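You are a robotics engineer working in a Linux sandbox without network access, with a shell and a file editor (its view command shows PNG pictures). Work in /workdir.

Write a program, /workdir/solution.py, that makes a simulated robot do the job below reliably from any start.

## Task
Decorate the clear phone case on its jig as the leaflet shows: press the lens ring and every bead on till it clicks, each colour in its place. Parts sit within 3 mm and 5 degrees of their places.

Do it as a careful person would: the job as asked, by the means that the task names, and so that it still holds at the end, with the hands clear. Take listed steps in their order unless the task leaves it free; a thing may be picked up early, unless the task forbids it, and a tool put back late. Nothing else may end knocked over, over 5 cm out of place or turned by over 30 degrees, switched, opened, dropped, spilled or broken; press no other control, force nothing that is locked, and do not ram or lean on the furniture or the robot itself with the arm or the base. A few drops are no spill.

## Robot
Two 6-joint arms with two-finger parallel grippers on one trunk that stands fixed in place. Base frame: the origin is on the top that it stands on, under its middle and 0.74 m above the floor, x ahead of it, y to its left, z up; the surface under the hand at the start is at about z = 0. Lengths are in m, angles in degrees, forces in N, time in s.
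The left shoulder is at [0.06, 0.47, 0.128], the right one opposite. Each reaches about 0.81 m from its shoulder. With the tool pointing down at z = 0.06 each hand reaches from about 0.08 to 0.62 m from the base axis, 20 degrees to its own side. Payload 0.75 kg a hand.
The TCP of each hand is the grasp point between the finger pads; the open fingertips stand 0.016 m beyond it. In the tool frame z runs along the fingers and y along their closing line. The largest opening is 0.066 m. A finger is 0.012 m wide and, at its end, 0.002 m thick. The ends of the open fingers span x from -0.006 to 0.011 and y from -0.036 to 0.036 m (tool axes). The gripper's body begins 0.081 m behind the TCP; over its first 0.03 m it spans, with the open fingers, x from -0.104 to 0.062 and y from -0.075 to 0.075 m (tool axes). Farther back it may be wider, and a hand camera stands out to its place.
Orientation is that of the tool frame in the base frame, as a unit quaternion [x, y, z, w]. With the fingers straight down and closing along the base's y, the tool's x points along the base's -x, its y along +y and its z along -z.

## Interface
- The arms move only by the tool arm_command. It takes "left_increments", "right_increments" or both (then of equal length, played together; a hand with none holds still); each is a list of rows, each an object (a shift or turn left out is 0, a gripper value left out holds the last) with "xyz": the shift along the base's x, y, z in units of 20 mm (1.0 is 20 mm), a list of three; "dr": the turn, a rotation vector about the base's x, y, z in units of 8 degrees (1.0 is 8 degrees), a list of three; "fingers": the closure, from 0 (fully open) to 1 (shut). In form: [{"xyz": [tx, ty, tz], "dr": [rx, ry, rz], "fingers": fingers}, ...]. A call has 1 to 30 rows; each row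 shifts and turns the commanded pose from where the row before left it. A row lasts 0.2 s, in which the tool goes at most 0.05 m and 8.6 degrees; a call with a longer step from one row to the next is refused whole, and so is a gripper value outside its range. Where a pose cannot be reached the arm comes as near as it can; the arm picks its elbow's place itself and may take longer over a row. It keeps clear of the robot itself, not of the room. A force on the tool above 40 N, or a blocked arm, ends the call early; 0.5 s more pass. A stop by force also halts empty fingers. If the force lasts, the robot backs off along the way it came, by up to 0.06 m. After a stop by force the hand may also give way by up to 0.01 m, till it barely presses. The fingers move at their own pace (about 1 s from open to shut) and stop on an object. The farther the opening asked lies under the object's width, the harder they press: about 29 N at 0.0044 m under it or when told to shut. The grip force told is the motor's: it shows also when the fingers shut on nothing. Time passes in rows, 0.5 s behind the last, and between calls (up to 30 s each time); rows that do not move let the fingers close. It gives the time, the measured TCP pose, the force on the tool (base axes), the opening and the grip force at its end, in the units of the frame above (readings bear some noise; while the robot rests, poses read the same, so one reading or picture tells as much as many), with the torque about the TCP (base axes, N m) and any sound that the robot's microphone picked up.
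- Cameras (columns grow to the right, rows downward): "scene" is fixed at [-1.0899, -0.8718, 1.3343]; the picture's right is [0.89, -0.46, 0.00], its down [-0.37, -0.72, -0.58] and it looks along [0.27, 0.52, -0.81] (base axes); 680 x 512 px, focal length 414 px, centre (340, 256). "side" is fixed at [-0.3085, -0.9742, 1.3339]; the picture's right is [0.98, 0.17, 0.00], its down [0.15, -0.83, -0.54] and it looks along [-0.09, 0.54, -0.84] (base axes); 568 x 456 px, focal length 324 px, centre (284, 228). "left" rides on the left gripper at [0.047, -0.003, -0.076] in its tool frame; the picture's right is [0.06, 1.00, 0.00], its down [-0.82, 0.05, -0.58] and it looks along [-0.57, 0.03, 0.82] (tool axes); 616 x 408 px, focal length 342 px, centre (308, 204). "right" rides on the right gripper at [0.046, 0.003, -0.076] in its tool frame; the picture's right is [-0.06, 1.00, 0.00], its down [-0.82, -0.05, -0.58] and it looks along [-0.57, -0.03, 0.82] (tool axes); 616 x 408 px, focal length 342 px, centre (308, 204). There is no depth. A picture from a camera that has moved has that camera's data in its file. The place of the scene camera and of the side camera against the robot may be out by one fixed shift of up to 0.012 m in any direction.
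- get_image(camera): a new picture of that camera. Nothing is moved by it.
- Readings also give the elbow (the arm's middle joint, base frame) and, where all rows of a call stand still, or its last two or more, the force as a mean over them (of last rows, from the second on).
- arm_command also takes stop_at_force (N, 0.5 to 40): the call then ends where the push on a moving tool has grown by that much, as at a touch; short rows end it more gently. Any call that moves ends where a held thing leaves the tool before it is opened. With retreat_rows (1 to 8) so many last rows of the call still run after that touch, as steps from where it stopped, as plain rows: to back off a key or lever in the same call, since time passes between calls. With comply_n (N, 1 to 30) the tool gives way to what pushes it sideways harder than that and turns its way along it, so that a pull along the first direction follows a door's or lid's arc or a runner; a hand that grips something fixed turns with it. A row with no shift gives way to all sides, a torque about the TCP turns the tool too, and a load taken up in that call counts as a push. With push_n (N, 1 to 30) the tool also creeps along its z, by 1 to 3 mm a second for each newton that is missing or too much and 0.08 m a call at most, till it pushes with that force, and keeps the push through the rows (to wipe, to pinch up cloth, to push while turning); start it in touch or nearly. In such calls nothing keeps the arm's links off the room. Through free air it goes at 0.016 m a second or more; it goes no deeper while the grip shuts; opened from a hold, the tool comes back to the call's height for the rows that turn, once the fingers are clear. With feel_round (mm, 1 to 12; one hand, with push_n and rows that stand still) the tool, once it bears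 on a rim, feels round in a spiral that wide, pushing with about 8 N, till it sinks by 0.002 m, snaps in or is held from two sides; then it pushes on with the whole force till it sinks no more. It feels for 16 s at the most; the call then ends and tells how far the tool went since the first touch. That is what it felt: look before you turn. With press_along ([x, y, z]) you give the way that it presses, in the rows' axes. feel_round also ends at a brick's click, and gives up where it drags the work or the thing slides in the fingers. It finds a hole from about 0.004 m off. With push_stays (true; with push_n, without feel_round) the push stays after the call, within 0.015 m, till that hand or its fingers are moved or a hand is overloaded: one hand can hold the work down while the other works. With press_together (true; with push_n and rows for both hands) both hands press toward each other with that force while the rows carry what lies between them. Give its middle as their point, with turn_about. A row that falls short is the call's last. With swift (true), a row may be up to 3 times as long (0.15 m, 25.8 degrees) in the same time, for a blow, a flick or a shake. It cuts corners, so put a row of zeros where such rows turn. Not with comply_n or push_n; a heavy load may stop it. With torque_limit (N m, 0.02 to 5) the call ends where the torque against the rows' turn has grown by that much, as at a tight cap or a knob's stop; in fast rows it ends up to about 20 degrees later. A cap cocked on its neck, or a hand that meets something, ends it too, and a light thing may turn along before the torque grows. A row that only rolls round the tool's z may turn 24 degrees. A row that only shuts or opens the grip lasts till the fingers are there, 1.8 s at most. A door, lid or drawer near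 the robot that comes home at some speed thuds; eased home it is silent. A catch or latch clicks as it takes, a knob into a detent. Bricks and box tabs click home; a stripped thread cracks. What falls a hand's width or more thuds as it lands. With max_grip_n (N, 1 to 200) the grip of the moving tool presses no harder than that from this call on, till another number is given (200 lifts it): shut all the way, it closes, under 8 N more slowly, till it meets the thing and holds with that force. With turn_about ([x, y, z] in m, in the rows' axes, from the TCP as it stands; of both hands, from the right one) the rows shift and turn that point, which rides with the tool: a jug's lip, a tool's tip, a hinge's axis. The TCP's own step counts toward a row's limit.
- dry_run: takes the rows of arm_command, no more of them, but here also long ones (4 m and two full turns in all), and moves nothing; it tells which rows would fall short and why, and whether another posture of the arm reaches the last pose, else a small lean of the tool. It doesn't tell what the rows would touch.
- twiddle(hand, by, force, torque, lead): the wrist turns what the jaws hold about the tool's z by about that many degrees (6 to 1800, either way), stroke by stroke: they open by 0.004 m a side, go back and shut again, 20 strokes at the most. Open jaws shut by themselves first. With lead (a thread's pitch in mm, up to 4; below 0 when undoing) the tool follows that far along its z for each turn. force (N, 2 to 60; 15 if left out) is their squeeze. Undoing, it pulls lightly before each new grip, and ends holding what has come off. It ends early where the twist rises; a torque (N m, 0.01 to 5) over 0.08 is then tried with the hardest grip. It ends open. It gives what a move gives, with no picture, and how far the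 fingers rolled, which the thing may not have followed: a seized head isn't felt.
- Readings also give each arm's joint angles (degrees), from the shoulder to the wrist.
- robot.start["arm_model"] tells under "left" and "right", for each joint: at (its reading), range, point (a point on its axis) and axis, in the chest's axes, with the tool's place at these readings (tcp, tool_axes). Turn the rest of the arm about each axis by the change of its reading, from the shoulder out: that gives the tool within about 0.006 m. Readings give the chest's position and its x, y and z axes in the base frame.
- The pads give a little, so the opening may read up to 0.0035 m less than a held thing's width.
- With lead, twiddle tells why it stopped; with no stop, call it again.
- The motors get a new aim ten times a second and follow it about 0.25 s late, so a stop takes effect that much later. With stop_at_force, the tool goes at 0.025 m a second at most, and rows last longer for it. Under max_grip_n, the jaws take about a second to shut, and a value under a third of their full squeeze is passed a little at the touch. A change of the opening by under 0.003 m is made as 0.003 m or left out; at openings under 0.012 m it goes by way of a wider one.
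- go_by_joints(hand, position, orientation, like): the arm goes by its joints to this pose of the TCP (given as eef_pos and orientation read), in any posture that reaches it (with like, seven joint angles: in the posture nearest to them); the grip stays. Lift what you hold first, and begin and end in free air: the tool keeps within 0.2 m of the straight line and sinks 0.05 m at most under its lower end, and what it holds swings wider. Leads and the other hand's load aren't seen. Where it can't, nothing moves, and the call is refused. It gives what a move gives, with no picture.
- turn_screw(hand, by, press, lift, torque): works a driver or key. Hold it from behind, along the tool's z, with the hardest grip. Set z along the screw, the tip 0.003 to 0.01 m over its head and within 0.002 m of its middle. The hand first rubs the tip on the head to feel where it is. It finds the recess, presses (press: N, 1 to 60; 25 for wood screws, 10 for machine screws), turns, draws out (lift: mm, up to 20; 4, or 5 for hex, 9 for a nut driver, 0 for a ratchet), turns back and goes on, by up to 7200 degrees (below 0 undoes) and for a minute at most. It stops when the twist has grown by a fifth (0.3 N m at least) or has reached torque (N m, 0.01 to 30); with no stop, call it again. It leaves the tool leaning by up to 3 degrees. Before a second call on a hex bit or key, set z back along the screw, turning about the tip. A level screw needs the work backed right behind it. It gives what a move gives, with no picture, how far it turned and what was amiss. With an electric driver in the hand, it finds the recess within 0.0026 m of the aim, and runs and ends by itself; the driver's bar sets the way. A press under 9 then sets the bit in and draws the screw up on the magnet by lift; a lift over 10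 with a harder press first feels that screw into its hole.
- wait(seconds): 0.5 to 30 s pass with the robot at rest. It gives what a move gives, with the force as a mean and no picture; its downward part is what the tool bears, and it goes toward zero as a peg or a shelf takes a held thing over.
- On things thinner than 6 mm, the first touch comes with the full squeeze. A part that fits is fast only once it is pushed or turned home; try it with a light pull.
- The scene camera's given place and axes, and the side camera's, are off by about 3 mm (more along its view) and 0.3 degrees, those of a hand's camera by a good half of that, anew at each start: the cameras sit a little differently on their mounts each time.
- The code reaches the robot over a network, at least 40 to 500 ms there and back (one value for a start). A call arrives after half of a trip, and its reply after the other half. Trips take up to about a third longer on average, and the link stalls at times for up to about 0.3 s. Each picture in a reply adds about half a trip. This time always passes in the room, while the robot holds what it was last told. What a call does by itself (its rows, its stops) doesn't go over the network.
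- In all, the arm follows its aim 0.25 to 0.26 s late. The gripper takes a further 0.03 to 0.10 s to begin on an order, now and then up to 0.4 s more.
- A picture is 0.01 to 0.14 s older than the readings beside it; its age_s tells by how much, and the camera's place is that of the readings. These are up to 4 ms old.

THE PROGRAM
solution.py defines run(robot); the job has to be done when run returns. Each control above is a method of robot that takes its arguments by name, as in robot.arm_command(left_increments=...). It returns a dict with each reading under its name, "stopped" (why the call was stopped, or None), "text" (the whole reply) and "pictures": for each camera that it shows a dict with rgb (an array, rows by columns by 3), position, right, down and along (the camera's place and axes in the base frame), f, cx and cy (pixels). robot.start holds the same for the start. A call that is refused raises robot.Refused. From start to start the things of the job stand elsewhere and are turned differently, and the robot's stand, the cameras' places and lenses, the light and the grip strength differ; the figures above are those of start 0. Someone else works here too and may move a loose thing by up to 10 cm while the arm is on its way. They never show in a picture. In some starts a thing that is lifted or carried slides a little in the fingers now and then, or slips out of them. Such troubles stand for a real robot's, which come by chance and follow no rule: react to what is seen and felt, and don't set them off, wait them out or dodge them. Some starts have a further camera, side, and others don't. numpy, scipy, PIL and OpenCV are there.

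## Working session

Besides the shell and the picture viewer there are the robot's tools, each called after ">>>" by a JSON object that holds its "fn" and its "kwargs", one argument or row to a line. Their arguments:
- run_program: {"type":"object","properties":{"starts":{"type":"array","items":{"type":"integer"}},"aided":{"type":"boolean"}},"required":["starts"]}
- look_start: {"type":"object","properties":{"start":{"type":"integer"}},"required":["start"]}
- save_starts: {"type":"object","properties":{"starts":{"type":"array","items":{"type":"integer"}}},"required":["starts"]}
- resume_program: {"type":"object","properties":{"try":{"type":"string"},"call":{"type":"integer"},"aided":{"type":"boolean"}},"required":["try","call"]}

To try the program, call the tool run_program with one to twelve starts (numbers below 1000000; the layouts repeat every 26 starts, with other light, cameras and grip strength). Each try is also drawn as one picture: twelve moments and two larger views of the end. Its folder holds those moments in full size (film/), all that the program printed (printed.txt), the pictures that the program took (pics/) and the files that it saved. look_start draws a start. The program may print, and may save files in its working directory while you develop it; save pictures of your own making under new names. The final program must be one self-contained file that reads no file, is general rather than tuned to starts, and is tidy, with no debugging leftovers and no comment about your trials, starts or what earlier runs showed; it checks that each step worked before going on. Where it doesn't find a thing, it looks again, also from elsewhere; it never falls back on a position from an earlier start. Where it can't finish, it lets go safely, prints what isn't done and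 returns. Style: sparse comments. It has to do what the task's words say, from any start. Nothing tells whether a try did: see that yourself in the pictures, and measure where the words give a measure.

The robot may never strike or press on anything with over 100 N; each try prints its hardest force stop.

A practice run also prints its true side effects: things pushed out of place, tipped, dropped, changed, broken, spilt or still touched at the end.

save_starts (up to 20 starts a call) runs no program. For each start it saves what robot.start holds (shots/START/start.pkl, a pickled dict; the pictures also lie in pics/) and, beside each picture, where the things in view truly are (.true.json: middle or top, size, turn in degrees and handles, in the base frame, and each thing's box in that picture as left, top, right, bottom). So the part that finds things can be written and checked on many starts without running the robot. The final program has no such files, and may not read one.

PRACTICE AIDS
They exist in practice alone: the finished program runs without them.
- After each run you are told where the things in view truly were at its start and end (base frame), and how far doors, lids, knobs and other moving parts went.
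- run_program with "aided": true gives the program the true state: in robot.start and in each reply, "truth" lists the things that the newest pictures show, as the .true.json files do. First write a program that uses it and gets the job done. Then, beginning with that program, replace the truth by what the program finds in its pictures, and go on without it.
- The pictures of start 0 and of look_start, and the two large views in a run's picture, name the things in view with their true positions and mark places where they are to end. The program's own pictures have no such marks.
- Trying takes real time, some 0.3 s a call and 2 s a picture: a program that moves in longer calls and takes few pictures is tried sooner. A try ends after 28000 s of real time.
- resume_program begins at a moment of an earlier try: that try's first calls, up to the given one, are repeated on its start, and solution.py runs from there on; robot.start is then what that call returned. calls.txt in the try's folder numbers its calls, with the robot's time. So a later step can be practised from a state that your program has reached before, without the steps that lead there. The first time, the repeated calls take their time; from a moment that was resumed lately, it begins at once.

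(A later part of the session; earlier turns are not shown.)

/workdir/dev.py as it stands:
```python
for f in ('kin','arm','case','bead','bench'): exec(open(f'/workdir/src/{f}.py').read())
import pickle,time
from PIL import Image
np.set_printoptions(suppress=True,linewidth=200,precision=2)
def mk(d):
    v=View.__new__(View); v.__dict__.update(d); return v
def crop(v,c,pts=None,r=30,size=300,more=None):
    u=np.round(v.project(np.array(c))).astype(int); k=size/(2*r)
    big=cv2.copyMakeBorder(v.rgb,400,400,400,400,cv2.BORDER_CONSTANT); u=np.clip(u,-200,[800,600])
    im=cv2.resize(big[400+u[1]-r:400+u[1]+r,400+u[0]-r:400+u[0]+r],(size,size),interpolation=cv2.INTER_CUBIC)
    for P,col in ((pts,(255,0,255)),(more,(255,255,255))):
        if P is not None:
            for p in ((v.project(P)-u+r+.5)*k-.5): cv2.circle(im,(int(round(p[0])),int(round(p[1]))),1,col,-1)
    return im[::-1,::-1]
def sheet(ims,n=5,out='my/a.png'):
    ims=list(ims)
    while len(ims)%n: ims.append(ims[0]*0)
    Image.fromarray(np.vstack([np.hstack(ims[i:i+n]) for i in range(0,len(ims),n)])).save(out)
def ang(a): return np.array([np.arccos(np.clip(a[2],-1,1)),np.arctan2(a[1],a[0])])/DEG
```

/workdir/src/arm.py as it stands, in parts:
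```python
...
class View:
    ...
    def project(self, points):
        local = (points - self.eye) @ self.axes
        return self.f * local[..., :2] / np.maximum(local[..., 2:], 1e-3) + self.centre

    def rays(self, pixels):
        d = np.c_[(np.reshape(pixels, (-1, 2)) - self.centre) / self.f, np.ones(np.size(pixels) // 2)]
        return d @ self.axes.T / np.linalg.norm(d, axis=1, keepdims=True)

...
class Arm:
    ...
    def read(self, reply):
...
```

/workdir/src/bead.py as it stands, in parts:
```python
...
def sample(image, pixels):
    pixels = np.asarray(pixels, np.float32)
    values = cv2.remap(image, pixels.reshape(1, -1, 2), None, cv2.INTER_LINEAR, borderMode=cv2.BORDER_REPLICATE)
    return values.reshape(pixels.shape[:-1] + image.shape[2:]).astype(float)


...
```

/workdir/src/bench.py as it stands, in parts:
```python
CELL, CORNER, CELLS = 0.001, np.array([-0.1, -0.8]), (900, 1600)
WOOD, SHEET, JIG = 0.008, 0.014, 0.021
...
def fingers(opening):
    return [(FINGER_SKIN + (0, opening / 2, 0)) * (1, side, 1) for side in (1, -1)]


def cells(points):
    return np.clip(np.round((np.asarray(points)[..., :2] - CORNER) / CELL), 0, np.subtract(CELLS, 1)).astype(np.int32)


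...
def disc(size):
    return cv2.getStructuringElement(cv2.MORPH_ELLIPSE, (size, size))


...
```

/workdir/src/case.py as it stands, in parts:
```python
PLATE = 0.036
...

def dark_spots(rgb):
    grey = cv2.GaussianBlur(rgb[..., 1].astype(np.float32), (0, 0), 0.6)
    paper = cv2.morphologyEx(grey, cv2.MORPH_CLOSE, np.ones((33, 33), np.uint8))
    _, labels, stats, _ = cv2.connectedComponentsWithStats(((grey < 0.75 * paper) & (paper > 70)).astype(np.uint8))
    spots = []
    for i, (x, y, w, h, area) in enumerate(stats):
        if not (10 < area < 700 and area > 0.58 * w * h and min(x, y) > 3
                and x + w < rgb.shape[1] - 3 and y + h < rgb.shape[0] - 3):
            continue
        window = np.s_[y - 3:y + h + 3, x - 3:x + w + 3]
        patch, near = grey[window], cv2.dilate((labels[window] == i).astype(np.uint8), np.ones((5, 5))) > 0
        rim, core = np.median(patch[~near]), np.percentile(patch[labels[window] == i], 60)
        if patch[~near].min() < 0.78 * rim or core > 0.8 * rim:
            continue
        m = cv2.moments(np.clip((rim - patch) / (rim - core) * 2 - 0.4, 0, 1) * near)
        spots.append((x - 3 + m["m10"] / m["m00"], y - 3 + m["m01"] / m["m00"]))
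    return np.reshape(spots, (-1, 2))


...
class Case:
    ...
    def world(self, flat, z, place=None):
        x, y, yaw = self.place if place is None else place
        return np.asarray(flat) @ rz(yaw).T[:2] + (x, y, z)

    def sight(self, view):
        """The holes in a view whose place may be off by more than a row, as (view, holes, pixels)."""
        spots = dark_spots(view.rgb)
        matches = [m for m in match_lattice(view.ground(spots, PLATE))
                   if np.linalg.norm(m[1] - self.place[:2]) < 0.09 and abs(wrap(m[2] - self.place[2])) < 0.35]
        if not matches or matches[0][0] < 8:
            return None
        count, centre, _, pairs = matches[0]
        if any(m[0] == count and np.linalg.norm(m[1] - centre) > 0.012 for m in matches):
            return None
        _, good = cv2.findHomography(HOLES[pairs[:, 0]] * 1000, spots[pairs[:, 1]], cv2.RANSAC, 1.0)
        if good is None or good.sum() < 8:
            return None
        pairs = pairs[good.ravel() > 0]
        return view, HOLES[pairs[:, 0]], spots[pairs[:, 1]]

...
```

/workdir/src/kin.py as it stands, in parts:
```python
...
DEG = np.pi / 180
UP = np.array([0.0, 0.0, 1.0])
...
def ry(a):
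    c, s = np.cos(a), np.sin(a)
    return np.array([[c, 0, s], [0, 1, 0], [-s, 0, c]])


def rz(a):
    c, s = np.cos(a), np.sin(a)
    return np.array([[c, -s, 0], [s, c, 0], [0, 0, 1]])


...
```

```bash
cd /workdir; cat runs/014*/log.txt | cut -c1-500
```

```text
0.6 0.0 0.5 0.0 0.7 0.0 0.5 0.0 0.4 0.4 0.1 0.4 0.0 0.8 0.1 0.3 0.7 0.0 right [0.15 0.25 0.25 0.15 0.11 0.24 0.11 0.12 0.38] [14, 13, 14, 14, 15, 13, 15, 13, 13] [327.49 -71.97  -9.9 ] [ 0.    0.06 -0.31 -0.69  1.08 -1.57] [ 0.    0.   -1.54] [0.15 0.1 ] [-2.09 -0.92  2.98]
0.9 0.1 0.5 0.0 0.6 0.0 0.7 0.1 0.7 0.0 0.5 0.0 0.8 0.0 0.6 0.1 0.5 0.0 0.6 0.0 0.5 0.0 0.5 0.0 0.9 0.0 0.7 0.0 0.2 0.6 0.0 0.6 0.0 0.6 0.2 0.8 0.0 0.6 0.2 0.4 0.0 0.1 0.4 0.3 0.5 0.0 0.3 0.4 0.0 0.4 0.3 0.3 left [0.29 0.12 0.31 0.2  0.33 0.38 0.39 0.2  0.21] [14, 13, 14, 14, 13, 14, 15, 14, 14] [327.49 -71.97  -9.9 ] [-2.23  0.07  0.11  5.31 -1.9  -1.31] [-1.19 -3.13  0.12] [ 0.3  -0.12] [-0.95  0.08 -2.12]
0.3 0.4 0.2 0.4 0.1 0.3 0.3 0.2 0.2 0.4 0.0 0.1 1.0 0.1 0.3 0.3 0.3 0.2 0.4 0.0 0.4 0.3 0.3 0.4 0.2 0.2 0.4 0.0 0.3 0.4 0.5 0.0 0.4 0.0 0.2 0.6 0.0 0.4 0.0 0.4 0.4 0.0 0.5 0.0 0.4 0.0 right [0.19 0.2  0.34 0.23 0.19 0.33 0.28 0.26 0.25] [14, 13, 13, 14, 14, 13, 15, 14, 15] [311.6  -59.32  20.61] [-0.   -0.27  0.58  4.74  1.24  0.81] [-0.    0.    1.59] [ 0.18 -0.23] [ 0.83 -0.17  2.6 ]
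0.5 0.1 0.3 0.5 0.0 0.4 0.2 0.5 0.0 0.5 0.0 0.4 0.4 0.0 0.4 0.0 0.7 0.0 0.7 0.0 0.2 0.5 0.0 0.6 0.0 0.2 0.6 0.1 0.5 0.0 0.4 0.0 0.4 0.4 0.9 0.4 0.0 0.4 0.9 0.2 0.5 0.0 0.2 0.2 0.4 0.0 0.4 0.6 0.0 0.4 0.3 left [0.1  0.18 0.1  0.08 0.19 0.12 0.09 0.19 0.25] [15, 13, 13, 14, 13, 14, 15, 14, 14] [311.6  -59.32  20.61] [-0.47 -0.46 -0.4   5.29 -1.71  2.34] [-33.68   0.65  -1.16] [0.4  0.51] [ 2.82  0.12 -2.8 ]
0.3 0.4 0.0 0.3 0.3 1.2 0.0 0.5 0.0 0.3 0.1 0.4 0.3 0.6 0.1 0.5 0.0 0.3 0.3 0.2 0.3 0.6 0.1 0.4 0.1 0.5 0.0 0.5 0.0 0.5 0.0 0.2 0.3 0.3 0.5 0.0 0.5 0.1 0.3 0.5 0.0 0.4 0.0 0.1 0.4 0.0 0.3 0.2 0.2 0.8 0.0 0.3 0.2 0.4 0.0 right [0.14 0.14 0.3  0.17 0.2  0.12 0.11 0.11 0.1 ] [14, 13, 14, 13, 14, 14, 14, 14, 15] [330.58  77.13  -4.97] [-0.    0.28 -0.18 -1.38  0.58 -0.32] [ 0.   -0.   -1.27] [ 0.25 -0.08] [ 2.67  0.69 -1.13]
0.1 0.1 0.4 0.4 0.0 0.5 0.0 0.3 0.2 0.5 0.0 0.2 0.2 0.3 0.5 0.0 0.5 0.0 0.5 0.0 0.5 0.0 0.4 0.4 0.5 0.1 0.3 1.1 0.2 0.5 0.0 0.6 0.0 0.3 0.5 0.0 0.9 0.3 0.9 0.0 0.2 0.5 0.0 0.7 0.0 0.8 0.0 left [0.25 0.34 0.24 0.08 0.1  0.22 0.14 0.23 0.14] [15, 13, 14, 14, 13, 14, 15, 13, 14] [330.58  77.13  -4.97] [-0.97  0.13  0.14  3.05 -0.34  2.71] [ 2.59 -4.51 -0.24] [-0.08  0.01] [-0.39  1.92  1.37]
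0.4 0.0 0.5 0.0 0.9 0.0 0.5 0.0 0.7 0.0 0.4 0.5 0.0 0.7 0.0 0.5 0.0 0.5 0.0 0.2 0.6 0.0 0.6 0.0 0.6 0.0 0.3 0.4 0.8 0.0 0.8 0.0 0.3 0.5 0.0 0.5 0.0 0.5 0.0 0.3 0.7 0.0 0.7 0.0 0.5 0.0 0.6 0.0 0.4 0.0 0.6 0.0 0.4 0.7 0.0 0.5 0.0 0.6 0.0 0.8 0.0 right [0.22 0.09 0.15 0.36 0.14 0.24 0.21 0.19] [15, 13, 13, 14, 14, 15, 14, 15] [328.24 -25.08 -10.88] [ 0.    0.16 -0.32 -2.44  1.95 -4.2 ] [0.   0.   0.25] [0.32 0.45] [1.29 1.01 2.18]
0.1 0.7 0.0 0.5 0.0 0.5 0.0 0.4 0.0 0.5 0.0 0.4 0.5 0.0 0.7 0.0 0.7 0.1 0.5 0.0 0.6 0.0 0.3 0.8 0.0 0.3 0.4 0.3 0.7 0.0 0.6 0.0 0.2 0.6 0.0 0.3 0.4 0.1 0.5 0.0 0.6 0.0 0.4 0.4 0.0 0.6 0.0 0.4 0.0 0.8 0.0 0.6 0.0 0.3 left [0.09 0.06 0.19 0.18 0.13 0.09 0.07 0.11 0.33] [14, 13, 14, 14, 13, 14, 15, 14, 14] [328.24 -25.08 -10.88] [-0.45 -0.01 -0.04 -0.61 -0.98  1.84] [ 2.06 -1.32  0.16] [-0.15  0.21] [-1.31  1.28  1.69]
0.3 0.4 0.7 0.0 0.2 0.6 0.0 0.4 0.0 0.4 0.0 0.4 0.0 0.5 0.0 0.2 0.5 0.0 0.6 0.0 0.4 0.0 0.5 0.0 0.3 0.8 0.1 0.5 0.0 0.7 0.0 0.5 0.0 0.5 0.0 0.8 0.0 0.5 0.0 0.6 0.0 0.7 0.0 0.2 0.2 0.3 0.2 0.3 0.4 0.1 0.3 0.4 0.1 0.4 0.0 0.3 0.5 0.1 0.2 right [0.21 0.11 0.15 0.24 0.16 0.09 0.18 0.2  0.21] [15, 13, 14, 13, 14, 13, 15, 14, 13] [319.91 -61.55  19.18] [ 0.   -0.32  0.58  3.83 -0.94  3.16] [ 0.    0.   -0.15] [ 0.12 -0.22] [0.99 0.51 0.2 ]
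0.5 0.0 0.3 0.1 0.3 0.3 0.5 0.1 0.6 0.6 0.2 0.6 0.2 0.3 0.4 0.3 0.2 0.7 0.0 0.2 0.3 0.4 0.4 0.4 0.1 0.5 0.0 0.4 0.6 0.1 0.4 0.1 0.4 0.1 0.3 0.2 0.3 0.4 0.0 0.2 0.6 0.2 0.5 0.0 0.5 0.1 0.5 0.1 left [0.08 0.14 0.29 0.19 0.33 0.43 0.22 0.41 0.22] [14, 13, 14, 14, 13, 15, 15, 14, 14] [319.91 -61.55  19.18] [ 0.91  0.48 -0.04 -0.    3.2  -2.94] [-7.06  5.76  1.93] [ 0.01 -0.2 ] [1.53 0.16 2.72]
0.1 0.4 0.3 0.2 0.4 0.0 0.3 0.2 0.3 0.4 0.0 0.4 0.1 0.2 0.4 0.3 0.5 0.1 0.3 0.5 0.0 0.4 0.0 0.4 0.0 0.3 0.3 0.4 0.3 0.2 0.1 0.3 0.5 0.0 0.5 0.0 0.5 0.0 0.3 0.8 0.0 0.6 0.0 0.5 0.0 0.7 0.0 0.2 0.5 0.0 0.4 right [0.23 0.12 0.19 0.15 0.24 0.14 0.15 0.24 0.17] [14, 13, 14, 14, 13, 13, 15, 14, 14] [334.81 -27.44 -15.51] [ 0.    0.28 -0.07 -3.28  0.49  0.52] [-0.   -0.   -0.03] [-0.14 -0.2 ] [ 1.17 -2.    1.45]
0.4 0.3 0.1 0.3 0.4 0.6 0.1 0.6 0.0 0.3 0.2 0.4 0.3 0.5 0.1 0.3 0.5 0.0 0.3 0.5 0.0 0.3 0.6 0.0 0.3 0.6 0.1 0.4 0.0 0.4 0.0 0.2 0.3 0.6 0.0 0.6 0.1 0.5 0.1 0.7 0.1 0.5 0.1 0.6 0.0 0.4 0.6 0.0 left [0.15 0.17 0.11 0.1  0.14 0.15 0.11 0.12 0.2 ] [14, 13, 14, 14, 13, 15, 14, 14, 14] [334.81 -27.44 -15.51] [-1.37 -0.26  0.19  1.82 -0.58 -1.49] [13.09 -5.35  0.14] [0.08 0.23] [0.52 0.72 1.7 ]
0.4 0.1 0.5 0.1 0.5 0.0 0.5 0.1 0.5 0.0 0.7 0.1 0.2 0.2 0.4 0.0 0.5 0.0 0.7 0.1 0.5 0.0 0.4 0.0 0.7 0.0 0.3 0.3 0.4 0.0 0.6 0.0 0.2 0.2 0.3 0.4 0.0 0.6 0.4 0.4 0.2 0.4 0.0 0.3 
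```

```bash
cd /workdir && cat >> dev.py <<'E'
import glob
def load(n,pre='01[34]'):
    S=pickle.load(open(glob.glob(f'/workdir/runs/{pre}_start{n}/log.pkl')[-1],'rb'))
    case=Case(S['case'][:2],S['case'][2]); c=[t for t in S['truth'].values() if t['name']=='bead phone case'][0]['centre']
    S['to']=lambda p: case.world(np.array(p[:2])-c[:2],p[2]); S['C']=case
    for k in ('cal','survey','find'): S[k]=[mk(d) for d in S[k]]
    return S
SETS=(12,14,15,18,23,17,20,7)
E
cat > z7.py <<'E'
from dev import *
rng=np.random.default_rng(0)
for n in SETS:
    S=load(n); C=S['C']
    for side,vs in ((-1,S['survey'][:6]),(1,S['survey'][6:])):
        out=[]
        for nm,x,y,z in (('table',(-.16,.13),(.27,.36),0),('gap',(-.09,.09),(.068,.095),0),('wood',(.05,.095),(.11,.24),.008),('sheet',(-.085,.035),(.115,.235),.014)):
            P=C.world(np.c_[rng.uniform(*x,3000),side*rng.uniform(*y,3000)],z); px=[]
            for v in vs:
                u=v.project(P); ok=(u[:,0]>0)&(u[:,0]<615)&(u[:,1]>0)&((u[:,1]<120)|((np.abs(u[:,0]-308)<90)&(u[:,1]<250)))
                if ok.any(): px.append(sample(cv2.GaussianBlur(v.rgb,(0,0),.7),u[ok]))
            px=np.concatenate(px)+5; 
            out.append('%s gr%s rb%s v%s'%(nm,np.percentile(np.log(px[:,1]/px[:,0]),[8,92]),np.percentile(np.log(px[:,0]/px[:,2]),[8,92]),np.percentile(px.max(1),[8,92]).astype(int)))
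        print(n,side,' '.join(out))
    st={}
    for t,ds in S['part']:
        if 'bead' not in t['name']: continue
        for d in ds:
            v=mk(d); a=rz((t['yaw']-90)*DEG)@ry(t['tilt']*DEG)@UP
            u=v.project(S['to'](t['centre'])+.002*a)+rng.uniform(-7,7,(200,2)); px=sample(cv2.GaussianBlur(v.rgb,(0,0),.7),u)
            st.setdefault(t['name'][:3],[]).append(cv2.cvtColor(px[None].astype(np.float32),cv2.COLOR_RGB2HSV)[0])
    print('    ',' '.join('%s h%s s%s'%(k,np.percentile((np.concatenate(x)[:,0]+30)%360-30,[15,85]).astype(int),np.percentile(np.concatenate(x)[:,1],[15,50])) for k,x in sorted(st.items())))
E
python z7.py | sed 's/  */ /g'
```

```text
12 -1 table gr[0.21 0.25] rb[-0.12 -0.09] v[173 203] gap gr[0.19 0.27] rb[-0.21 -0.05] v[122 194] wood gr[-0.19 -0.05] rb[0.26 0.54] v[197 260] sheet gr[-0.04 0. ] rb[0. 0.1] v[249 260]
12 1 table gr[0.21 0.26] rb[-0.16 -0.1 ] v[134 177] gap gr[0.19 0.24] rb[-0.13 -0.08] v[139 185] wood gr[-0.32 -0.13] rb[0.34 0.64] v[191 260] sheet gr[-0.04 0. ] rb[0.02 0.07] v[219 260]
 blu h[210 213] s[0.84 0.9 ] gre h[150 156] s[0.66 0.92] pur h[277 283] s[0.53 0.55] red h[2 6] s[0.63 0.86] yel h[42 48] s[0.53 0.74]
14 -1 table gr[0.28 0.33] rb[-0.26 -0.22] v[132 171] gap gr[0.3 0.4] rb[-0.31 -0.23] v[101 142] wood gr[-0.16 -0.11] rb[0.3 0.47] v[170 245] sheet gr[0. 0.01] rb[-0.02 0. ] v[209 250]
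14 1 table gr[0.34 0.38] rb[-0.31 -0.27] v[108 123] gap gr[0.31 0.39] rb[-0.32 -0.25] v[110 154] wood gr[-0.19 -0.1 ] rb[0.31 1.02] v[149 232] sheet gr[0.02 0.03] rb[-0.05 -0.03] v[190 259]
 blu h[211 217] s[0.69 0.95] gre h[156 159] s[0.61 0.95] pur h[269 274] s[0.55 0.6 ] red h[0 4] s[0.69 0.95] yel h[48 51] s[0.71 0.97]
15 -1 table gr[0.18 0.23] rb[-0.12 -0.07] v[151 192] gap gr[-0.09 0.24] rb[-0.09 0.68] v[104 170] wood gr[-0.22 -0.13] rb[0.35 0.53] v[226 260] sheet gr[-0.06 -0.05] rb[0.08 0.11] v[236 260]
15 1 table gr[0.18 0.23] rb[-0.1 -0.04] v[121 148] gap gr[0.13 0.24] rb[-0.11 0.07] v[103 155] wood gr[-0.26 -0.17] rb[0.41 0.62] v[163 222] sheet gr[-0.07 -0.06] rb[0.09 0.12] v[198 238]
 blu h[211 219] s[0.6 0.92] gre h[149 157] s[0.51 0.89] pur h[275 278] s[0.4 0.55] red h[2 4] s[0.58 0.79] yel h[40 44] s[0.52 0.72]
18 -1 table gr[0.23 0.28] rb[-0.24 -0.21] v[145 204] gap gr[0.23 0.3 ] rb[-0.33 -0.21] v[121 199] wood gr[-0.18 -0.02] rb[0.14 0.42] v[197 260] sheet gr[-0.02 0. ] rb[-0.02 0. ] v[245 260]
18 1 table gr[0.24 0.27] rb[-0.22 -0.19] v[134 167] gap gr[0.21 0.25] rb[-0.2 -0.17] v[128 168] wood gr[-0.2 -0.15] rb[0.32 0.47] v[208 251] sheet gr[-0.04 -0.03] rb[0.01 0.03] v[231 260]
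 blu h[214 220] s[0.59 0.85] gre h[157 160] s[0.64 0.93] pur h[269 273] s[0.51 0.59] red h[0 3] s[0.71 0.9 ] yel h[44 49] s[0.58 0.81]
23 -1 table gr[0.21 0.25] rb[-0.16 -0.12] v[171 202] gap gr[0.2 0.27] rb[-0.15 -0.09] v[120 178] wood gr[-0.21 -0.06] rb[0.03 0.52] v[180 260] sheet gr[-0.04 0. ] rb[0. 0.07] v[249 260]
23 1 table gr[0.19 0.23] rb[-0.11 -0.05] v[123 147] gap gr[-0.05 0.22] rb[-0.09 0.23] v[115 165] wood gr[-0.25 -0.19] rb[0.44 0.66] v[170 250] sheet gr[-0.08 -0.05] rb[0.09 0.13] v[221 260]
 blu h[211 216] s[0.65 0.91] gre h[149 157] s[0.53 0.9 ] pur h[276 280] s[0.45 0.56] red h[2 5] s[0.64 0.92] yel h[43 48] s[0.68 0.91]
17 -1 table gr[0.25 0.29] rb[-0.21 -0.17] v[140 173] gap gr[0.24 0.34] rb[-0.22 -0.11] v[ 99 157] wood gr[-0.18 -0. ] rb[0.01 0.48] v[155 255] sheet gr[-0.03 0. ] rb[0. 0.05] v[211 260]
17 1 table gr[0.29 0.33] rb[-0.24 -0.19] v[116 141] gap gr[0.26 0.31] rb[-0.22 -0.18] v[116 143] wood gr[-0.18 -0.12] rb[0.35 0.52] v[169 229] sheet gr[-0.01 0. ] rb[0. 0.02] v[213 250]
 blu h[212 216] s[0.78 0.93] gre h[154 158] s[0.68 0.95] pur h[271 274] s[0.46 0.6 ] red h[2 5] s[0.82 0.96] yel h[47 49] s[0.73 0.97]
20 -1 table gr[0.2 0.24] rb[-0.07 -0.02] v[122 151] gap gr[0.2 0.29] rb[-0.04 -0.01] v[ 90 138] wood gr[-0.23 -0.03] rb[0.1 0.65] v[137 245] sheet gr[-0.08 -0.06] rb[0.15 0.18] v[184 251]
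20 1 table gr[0.2 0.25] rb[-0.05 0. ] v[106 130] gap gr[0.16 0.28] rb[-0.04 0.11] v[ 95 139] wood gr[-0.28 -0.2 ] rb[0.52 0.74] v[159 231] sheet gr[-0.09 -0.08] rb[0.16 0.18] v[206 253]
 blu h[209 219] s[0.54 0.92] gre h[144 154] s[0.54 0.92] pur h[282 284] s[0.46 0.58] red h[4 6] s[0.74 0.97] yel h[43 46] s[0.78 0.97]
7 -1 table gr[0.17 0.21] rb[-0.06 -0.02] v[118 160] gap gr[0.16 0.25] rb[-0.03 0.02] v[ 89 137] wood gr[-0.26 -0.21] rb[0.49 0.65] v[186 250] sheet gr[-0.1 -0.08] rb[0.15 0.2 ] v[187 246]
7 1 table gr[0.18 0.23] rb[-0.05 0. ] v[113 130] gap gr[0.15 0.22] rb[-0.03 0.03] v[ 97 133] wood gr[-0.28 0.45] rb[0.09 0.72] v[151 226] sheet gr[-0.1 -0.08] rb[0.14 0.18] v[187 247]
 blu h[210 217] s[0.69 0.92] gre h[145 155] s[0.58 0.91] pur h[283 287] s[0.49 0.59] red h[4 6] s[0.75 0.96] yel h[42 45] s[0.77 0.96]
```

```bash
cd /workdir && python - <<'E'
s=open('src/bench.py').read()
s+='''

def white_balance(views):
    pixels = np.concatenate([view.rgb[::4, ::4].reshape(-1, 3) for view in views])
    top, low = pixels.max(axis=1), pixels.min(axis=1)
    pale = pixels[(top > 150) & (top < 245) & (low > 0.76 * top) & (pixels[:, 1] < 1.1 * pixels[:, 0])]
    return np.median(pale[:, 1:2] / pale, axis=0) if len(pale) > 200 else np.ones(3)


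def unhidden(view):
    """The pixels that the fingers leave free."""
    mask, (p, R) = np.ones(view.rgb.shape[:2], np.uint8), view.tool
    for finger in fingers(view.width):
        pixels = np.clip(view.project(p + finger @ R.T), -3000, 3000).astype(np.int32)
        cv2.fillConvexPoly(mask, cv2.convexHull(pixels), 0)
    return mask


def overhead(view, image, z):
    """The image laid out on the bench's grid, as if all of it were at this height."""
    lens = np.array([[view.f, 0, view.centre[0]], [0, view.f, view.centre[1]], [0, 0, 1]])
    plane = np.c_[(CELL, 0, 0), (0, CELL, 0), np.r_[CORNER, z] - view.eye]
    return cv2.warpPerspective(image, lens @ view.axes.T @ plane, CELLS, flags=cv2.WARP_INVERSE_MAP | cv2.INTER_LINEAR)


def tidy(mask, gap, least):
    mask = cv2.morphologyEx(mask.astype(np.uint8), cv2.MORPH_OPEN, disc(5))
    return cv2.morphologyEx(cv2.morphologyEx(mask, cv2.MORPH_CLOSE, disc(gap)), cv2.MORPH_OPEN, disc(least))


class Bench:
    """A height map carved from pictures: where the green top or bare wood is seen, the space above it is free."""

    def __init__(self):
        self.votes = {z: np.zeros(CELLS[::-1], np.float32) for z in (WOOD, SHEET)}

    def note(self, views):
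        fresh = dict.fromkeys(self.votes, 0)
        for view in views:
            r, g, b = cv2.split(cv2.GaussianBlur(view.rgb, (0, 0), 0.8) + 5)
            rows, columns = np.indices(r.shape)
            steep = view.rays(np.stack([columns, rows], -1))[:, 2].reshape(r.shape) < -0.5
            valid = steep & (unhidden(view) > 0) & (g > 40)
            top = valid & (g > 1.16 * r) & (g > 0.97 * b)
            wood = valid & ~top & (r > 1.16 * b) & (r > 1.03 * g)
            white = valid & ~top & ~wood & (g > 85) & (b < 1.25 * r) & (r < 1.3 * b)
            gaudy = valid & (np.minimum(np.minimum(r, g), b) < 0.36 * np.maximum(r, g))
            for z, solid, free in ((WOOD, (wood | white) & ~gaudy, top), (SHEET, white, top | wood & ~gaudy)):
                fresh[z] = fresh[z] + overhead(view, solid - np.float32(2.5) * free, z)
        for z, votes in self.votes.items():
            self.votes[z] = np.clip(votes, -0.9, 0.9) + fresh[z]

    def heights(self, case):
        heights, jig = np.zeros(CELLS[::-1], np.float32), np.zeros(CELLS[::-1], np.uint8)
        case.draw(jig, (0, 0), (0.1, 0.065), 1)
        heights[tidy((self.votes[WOOD] > 0) & (jig == 0), 21, 11) > 0] = WOOD
        upper = tidy((self.votes[SHEET] > 0) & (jig == 0), 21, 11) | tidy((self.votes[SHEET] >= 0) & (jig == 0), 3, 41)
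        count, labels, stats, _ = cv2.connectedComponentsWithStats(upper)
        white = np.bincount(labels[self.votes[SHEET] > 0], minlength=count)
        area = stats[:, cv2.CC_STAT_AREA]
        tall = upper & ((area > 26000) | (area > 2500) & (white < 0.7 * area))[labels]
        tall = cv2.morphologyEx(tall, cv2.MORPH_CLOSE, np.ones((61, 61)))
        heights[upper > 0] = SHEET
        heights = np.where(tall, np.minimum(SHEET + 1.8 * CELL * cv2.distanceTransform(tall, cv2.DIST_L2, 3), 0.12), heights)
        # The leaflet leans back from its foot, and its sides are sheer.
        far = cells(case.world((0.1, 0), 0))[0]
        depth = np.cumsum(np.maximum.accumulate(tall[:, far:], axis=1), axis=1)
        heights[:, far:] = np.where(depth, np.minimum(SHEET + 1.6 * CELL * depth, 0.28), heights[:, far:])
        for centre, half, z in JIG_PARTS:
            case.draw(heights, centre, half, z)
        cv2.circle(heights, cells((0, 0)).tolist(), 70, 1.0, -1)
        return heights
'''
open('src/bench.py','w').write(s)
s=open('src/case.py').read()
s=s.replace('''    def sight(self''','''    def draw(self, grid, centre, half, value):
        corners = self.world(np.add(centre, np.multiply(half, [(1, 1), (1, -1), (-1, -1), (-1, 1)])), 0)
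        cv2.fillConvexPoly(grid, cells(corners), value)

    def sight(self''')
s=s.replace('''

def dark_spots''','''# The jig, its clamps and the case as boxes: middle, half size, top.
JIG_PARTS = [((0, 0), (0.095, 0.06), 0.02), ((0, 0), (0.088, 0.012), 0.03), ((0, 0), (0.012, 0.049), 0.03),
             ((0, 0), (0.078, 0.04), 0.031), ((-0.018, 0), (0.056, 0.037), PLATE), ((0, -0.018), (0.074, 0.019), PLATE)]


def dark_spots''',1)
open('src/case.py','w').write(s)
s=open('dev.py').read()
s=s.replace("    return S\n","""    for nm in ('left','right'):
        vs=[v for k in ('cal','survey','find') for v in S[k] if v.name==nm]
        for v in vs: v.rgb=v.rgb.astype(np.float32)
        g=white_balance([v for v in S['cal'] if v.name==nm]).astype(np.float32); S['gain'+nm]=g
        for v in vs: v.rgb=np.minimum(v.rgb*g,255*g.min())
    S['part']=[(t,[mk(d) for d in ds]) for t,ds in S['part']]
    for t,vs in S['part']:
        for v in vs: g=S['gain'+v.name]; v.rgb=np.minimum(v.rgb*g,255*g.min())
    return S
""").replace("Image.fromarray(np.vstack([np.hstack(ims[i:i+n]) for i in range(0,len(ims),n)]))","Image.fromarray(np.clip(np.vstack([np.hstack(ims[i:i+n]) for i in range(0,len(ims),n)]),0,255).astype(np.uint8))")
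s+='''
def show_map(h):
    im=cv2.applyColorMap(np.interp(h,[0,.008,.014,.036,.06,.3],[0,60,100,170,210,255]).astype(np.uint8),cv2.COLORMAP_TURBO)[...,::-1]
    return np.ascontiguousarray(im)
def upright(im,k=.5): return cv2.resize(np.ascontiguousarray(im.transpose(1,0,2)[::-1,::-1]),None,fx=k,fy=k,interpolation=cv2.INTER_AREA)
'''
open('dev.py','w').write(s)
E
cat > z8.py <<'E'
from dev import *
ims=[]
for n in SETS:
    S=load(n); B=Bench(); t=time.time(); B.note(S['cal']+S['survey']); t1=time.time(); h=B.heights(S['C']); print(n,S['gainleft'],S['gainright'],t1-t,time.time()-t1)
    im=show_map(h)
    for t in S['truth'].values():
        if t['name'].endswith('bead') or t['name']=='lens ring': cv2.circle(im,cells(S['to'](t['centre'])).tolist(),7 if 'bead' in t['name'] else 17,(255,255,255),2)
        if 'bead board' in t['name'] or 'leaflet' in t['name']:
            c=[S['to'](np.array(t['centre'])+rz(t['yaw']*DEG)@(np.array(t['size'])*[a,b,0]/2)) for a,b in ((1,1),(1,-1),(-1,-1),(-1,1))]; cv2.polylines(im,[cells(c)],True,(255,255,255),1)
    ims.append(upright(im))
sheet(ims,2)
E
python z8.py
```

```text
12 [0.97 1.   1.03] [0.97 1.   1.07] 1.7535216808319092 0.2210221290588379
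14 [1.02 1.   1.  ] [1.01 1.   1.  ] 1.7321488857269287 0.22622084617614746
15 [0.93 1.   1.06] [0.95 1.   1.05] 1.8973183631896973 0.21892976760864258
18 [0.97 1.   0.99] [0.98 1.   0.97] 1.8520395755767822 0.21568989753723145
23 [0.93 1.   1.06] [0.98 1.   1.01] 1.875502586364746 0.22452497482299805
17 [0.99 1.   1.02] [0.99 1.   1.02] 1.9626920223236084 0.23896169662475586
20 [0.92 1.   1.1 ] [0.94 1.   1.11] 1.9731333255767822 0.22092056274414062
7 [0.92 1.   1.08] [0.92 1.   1.09] 1.9169378280639648 0.21083903312683105
```

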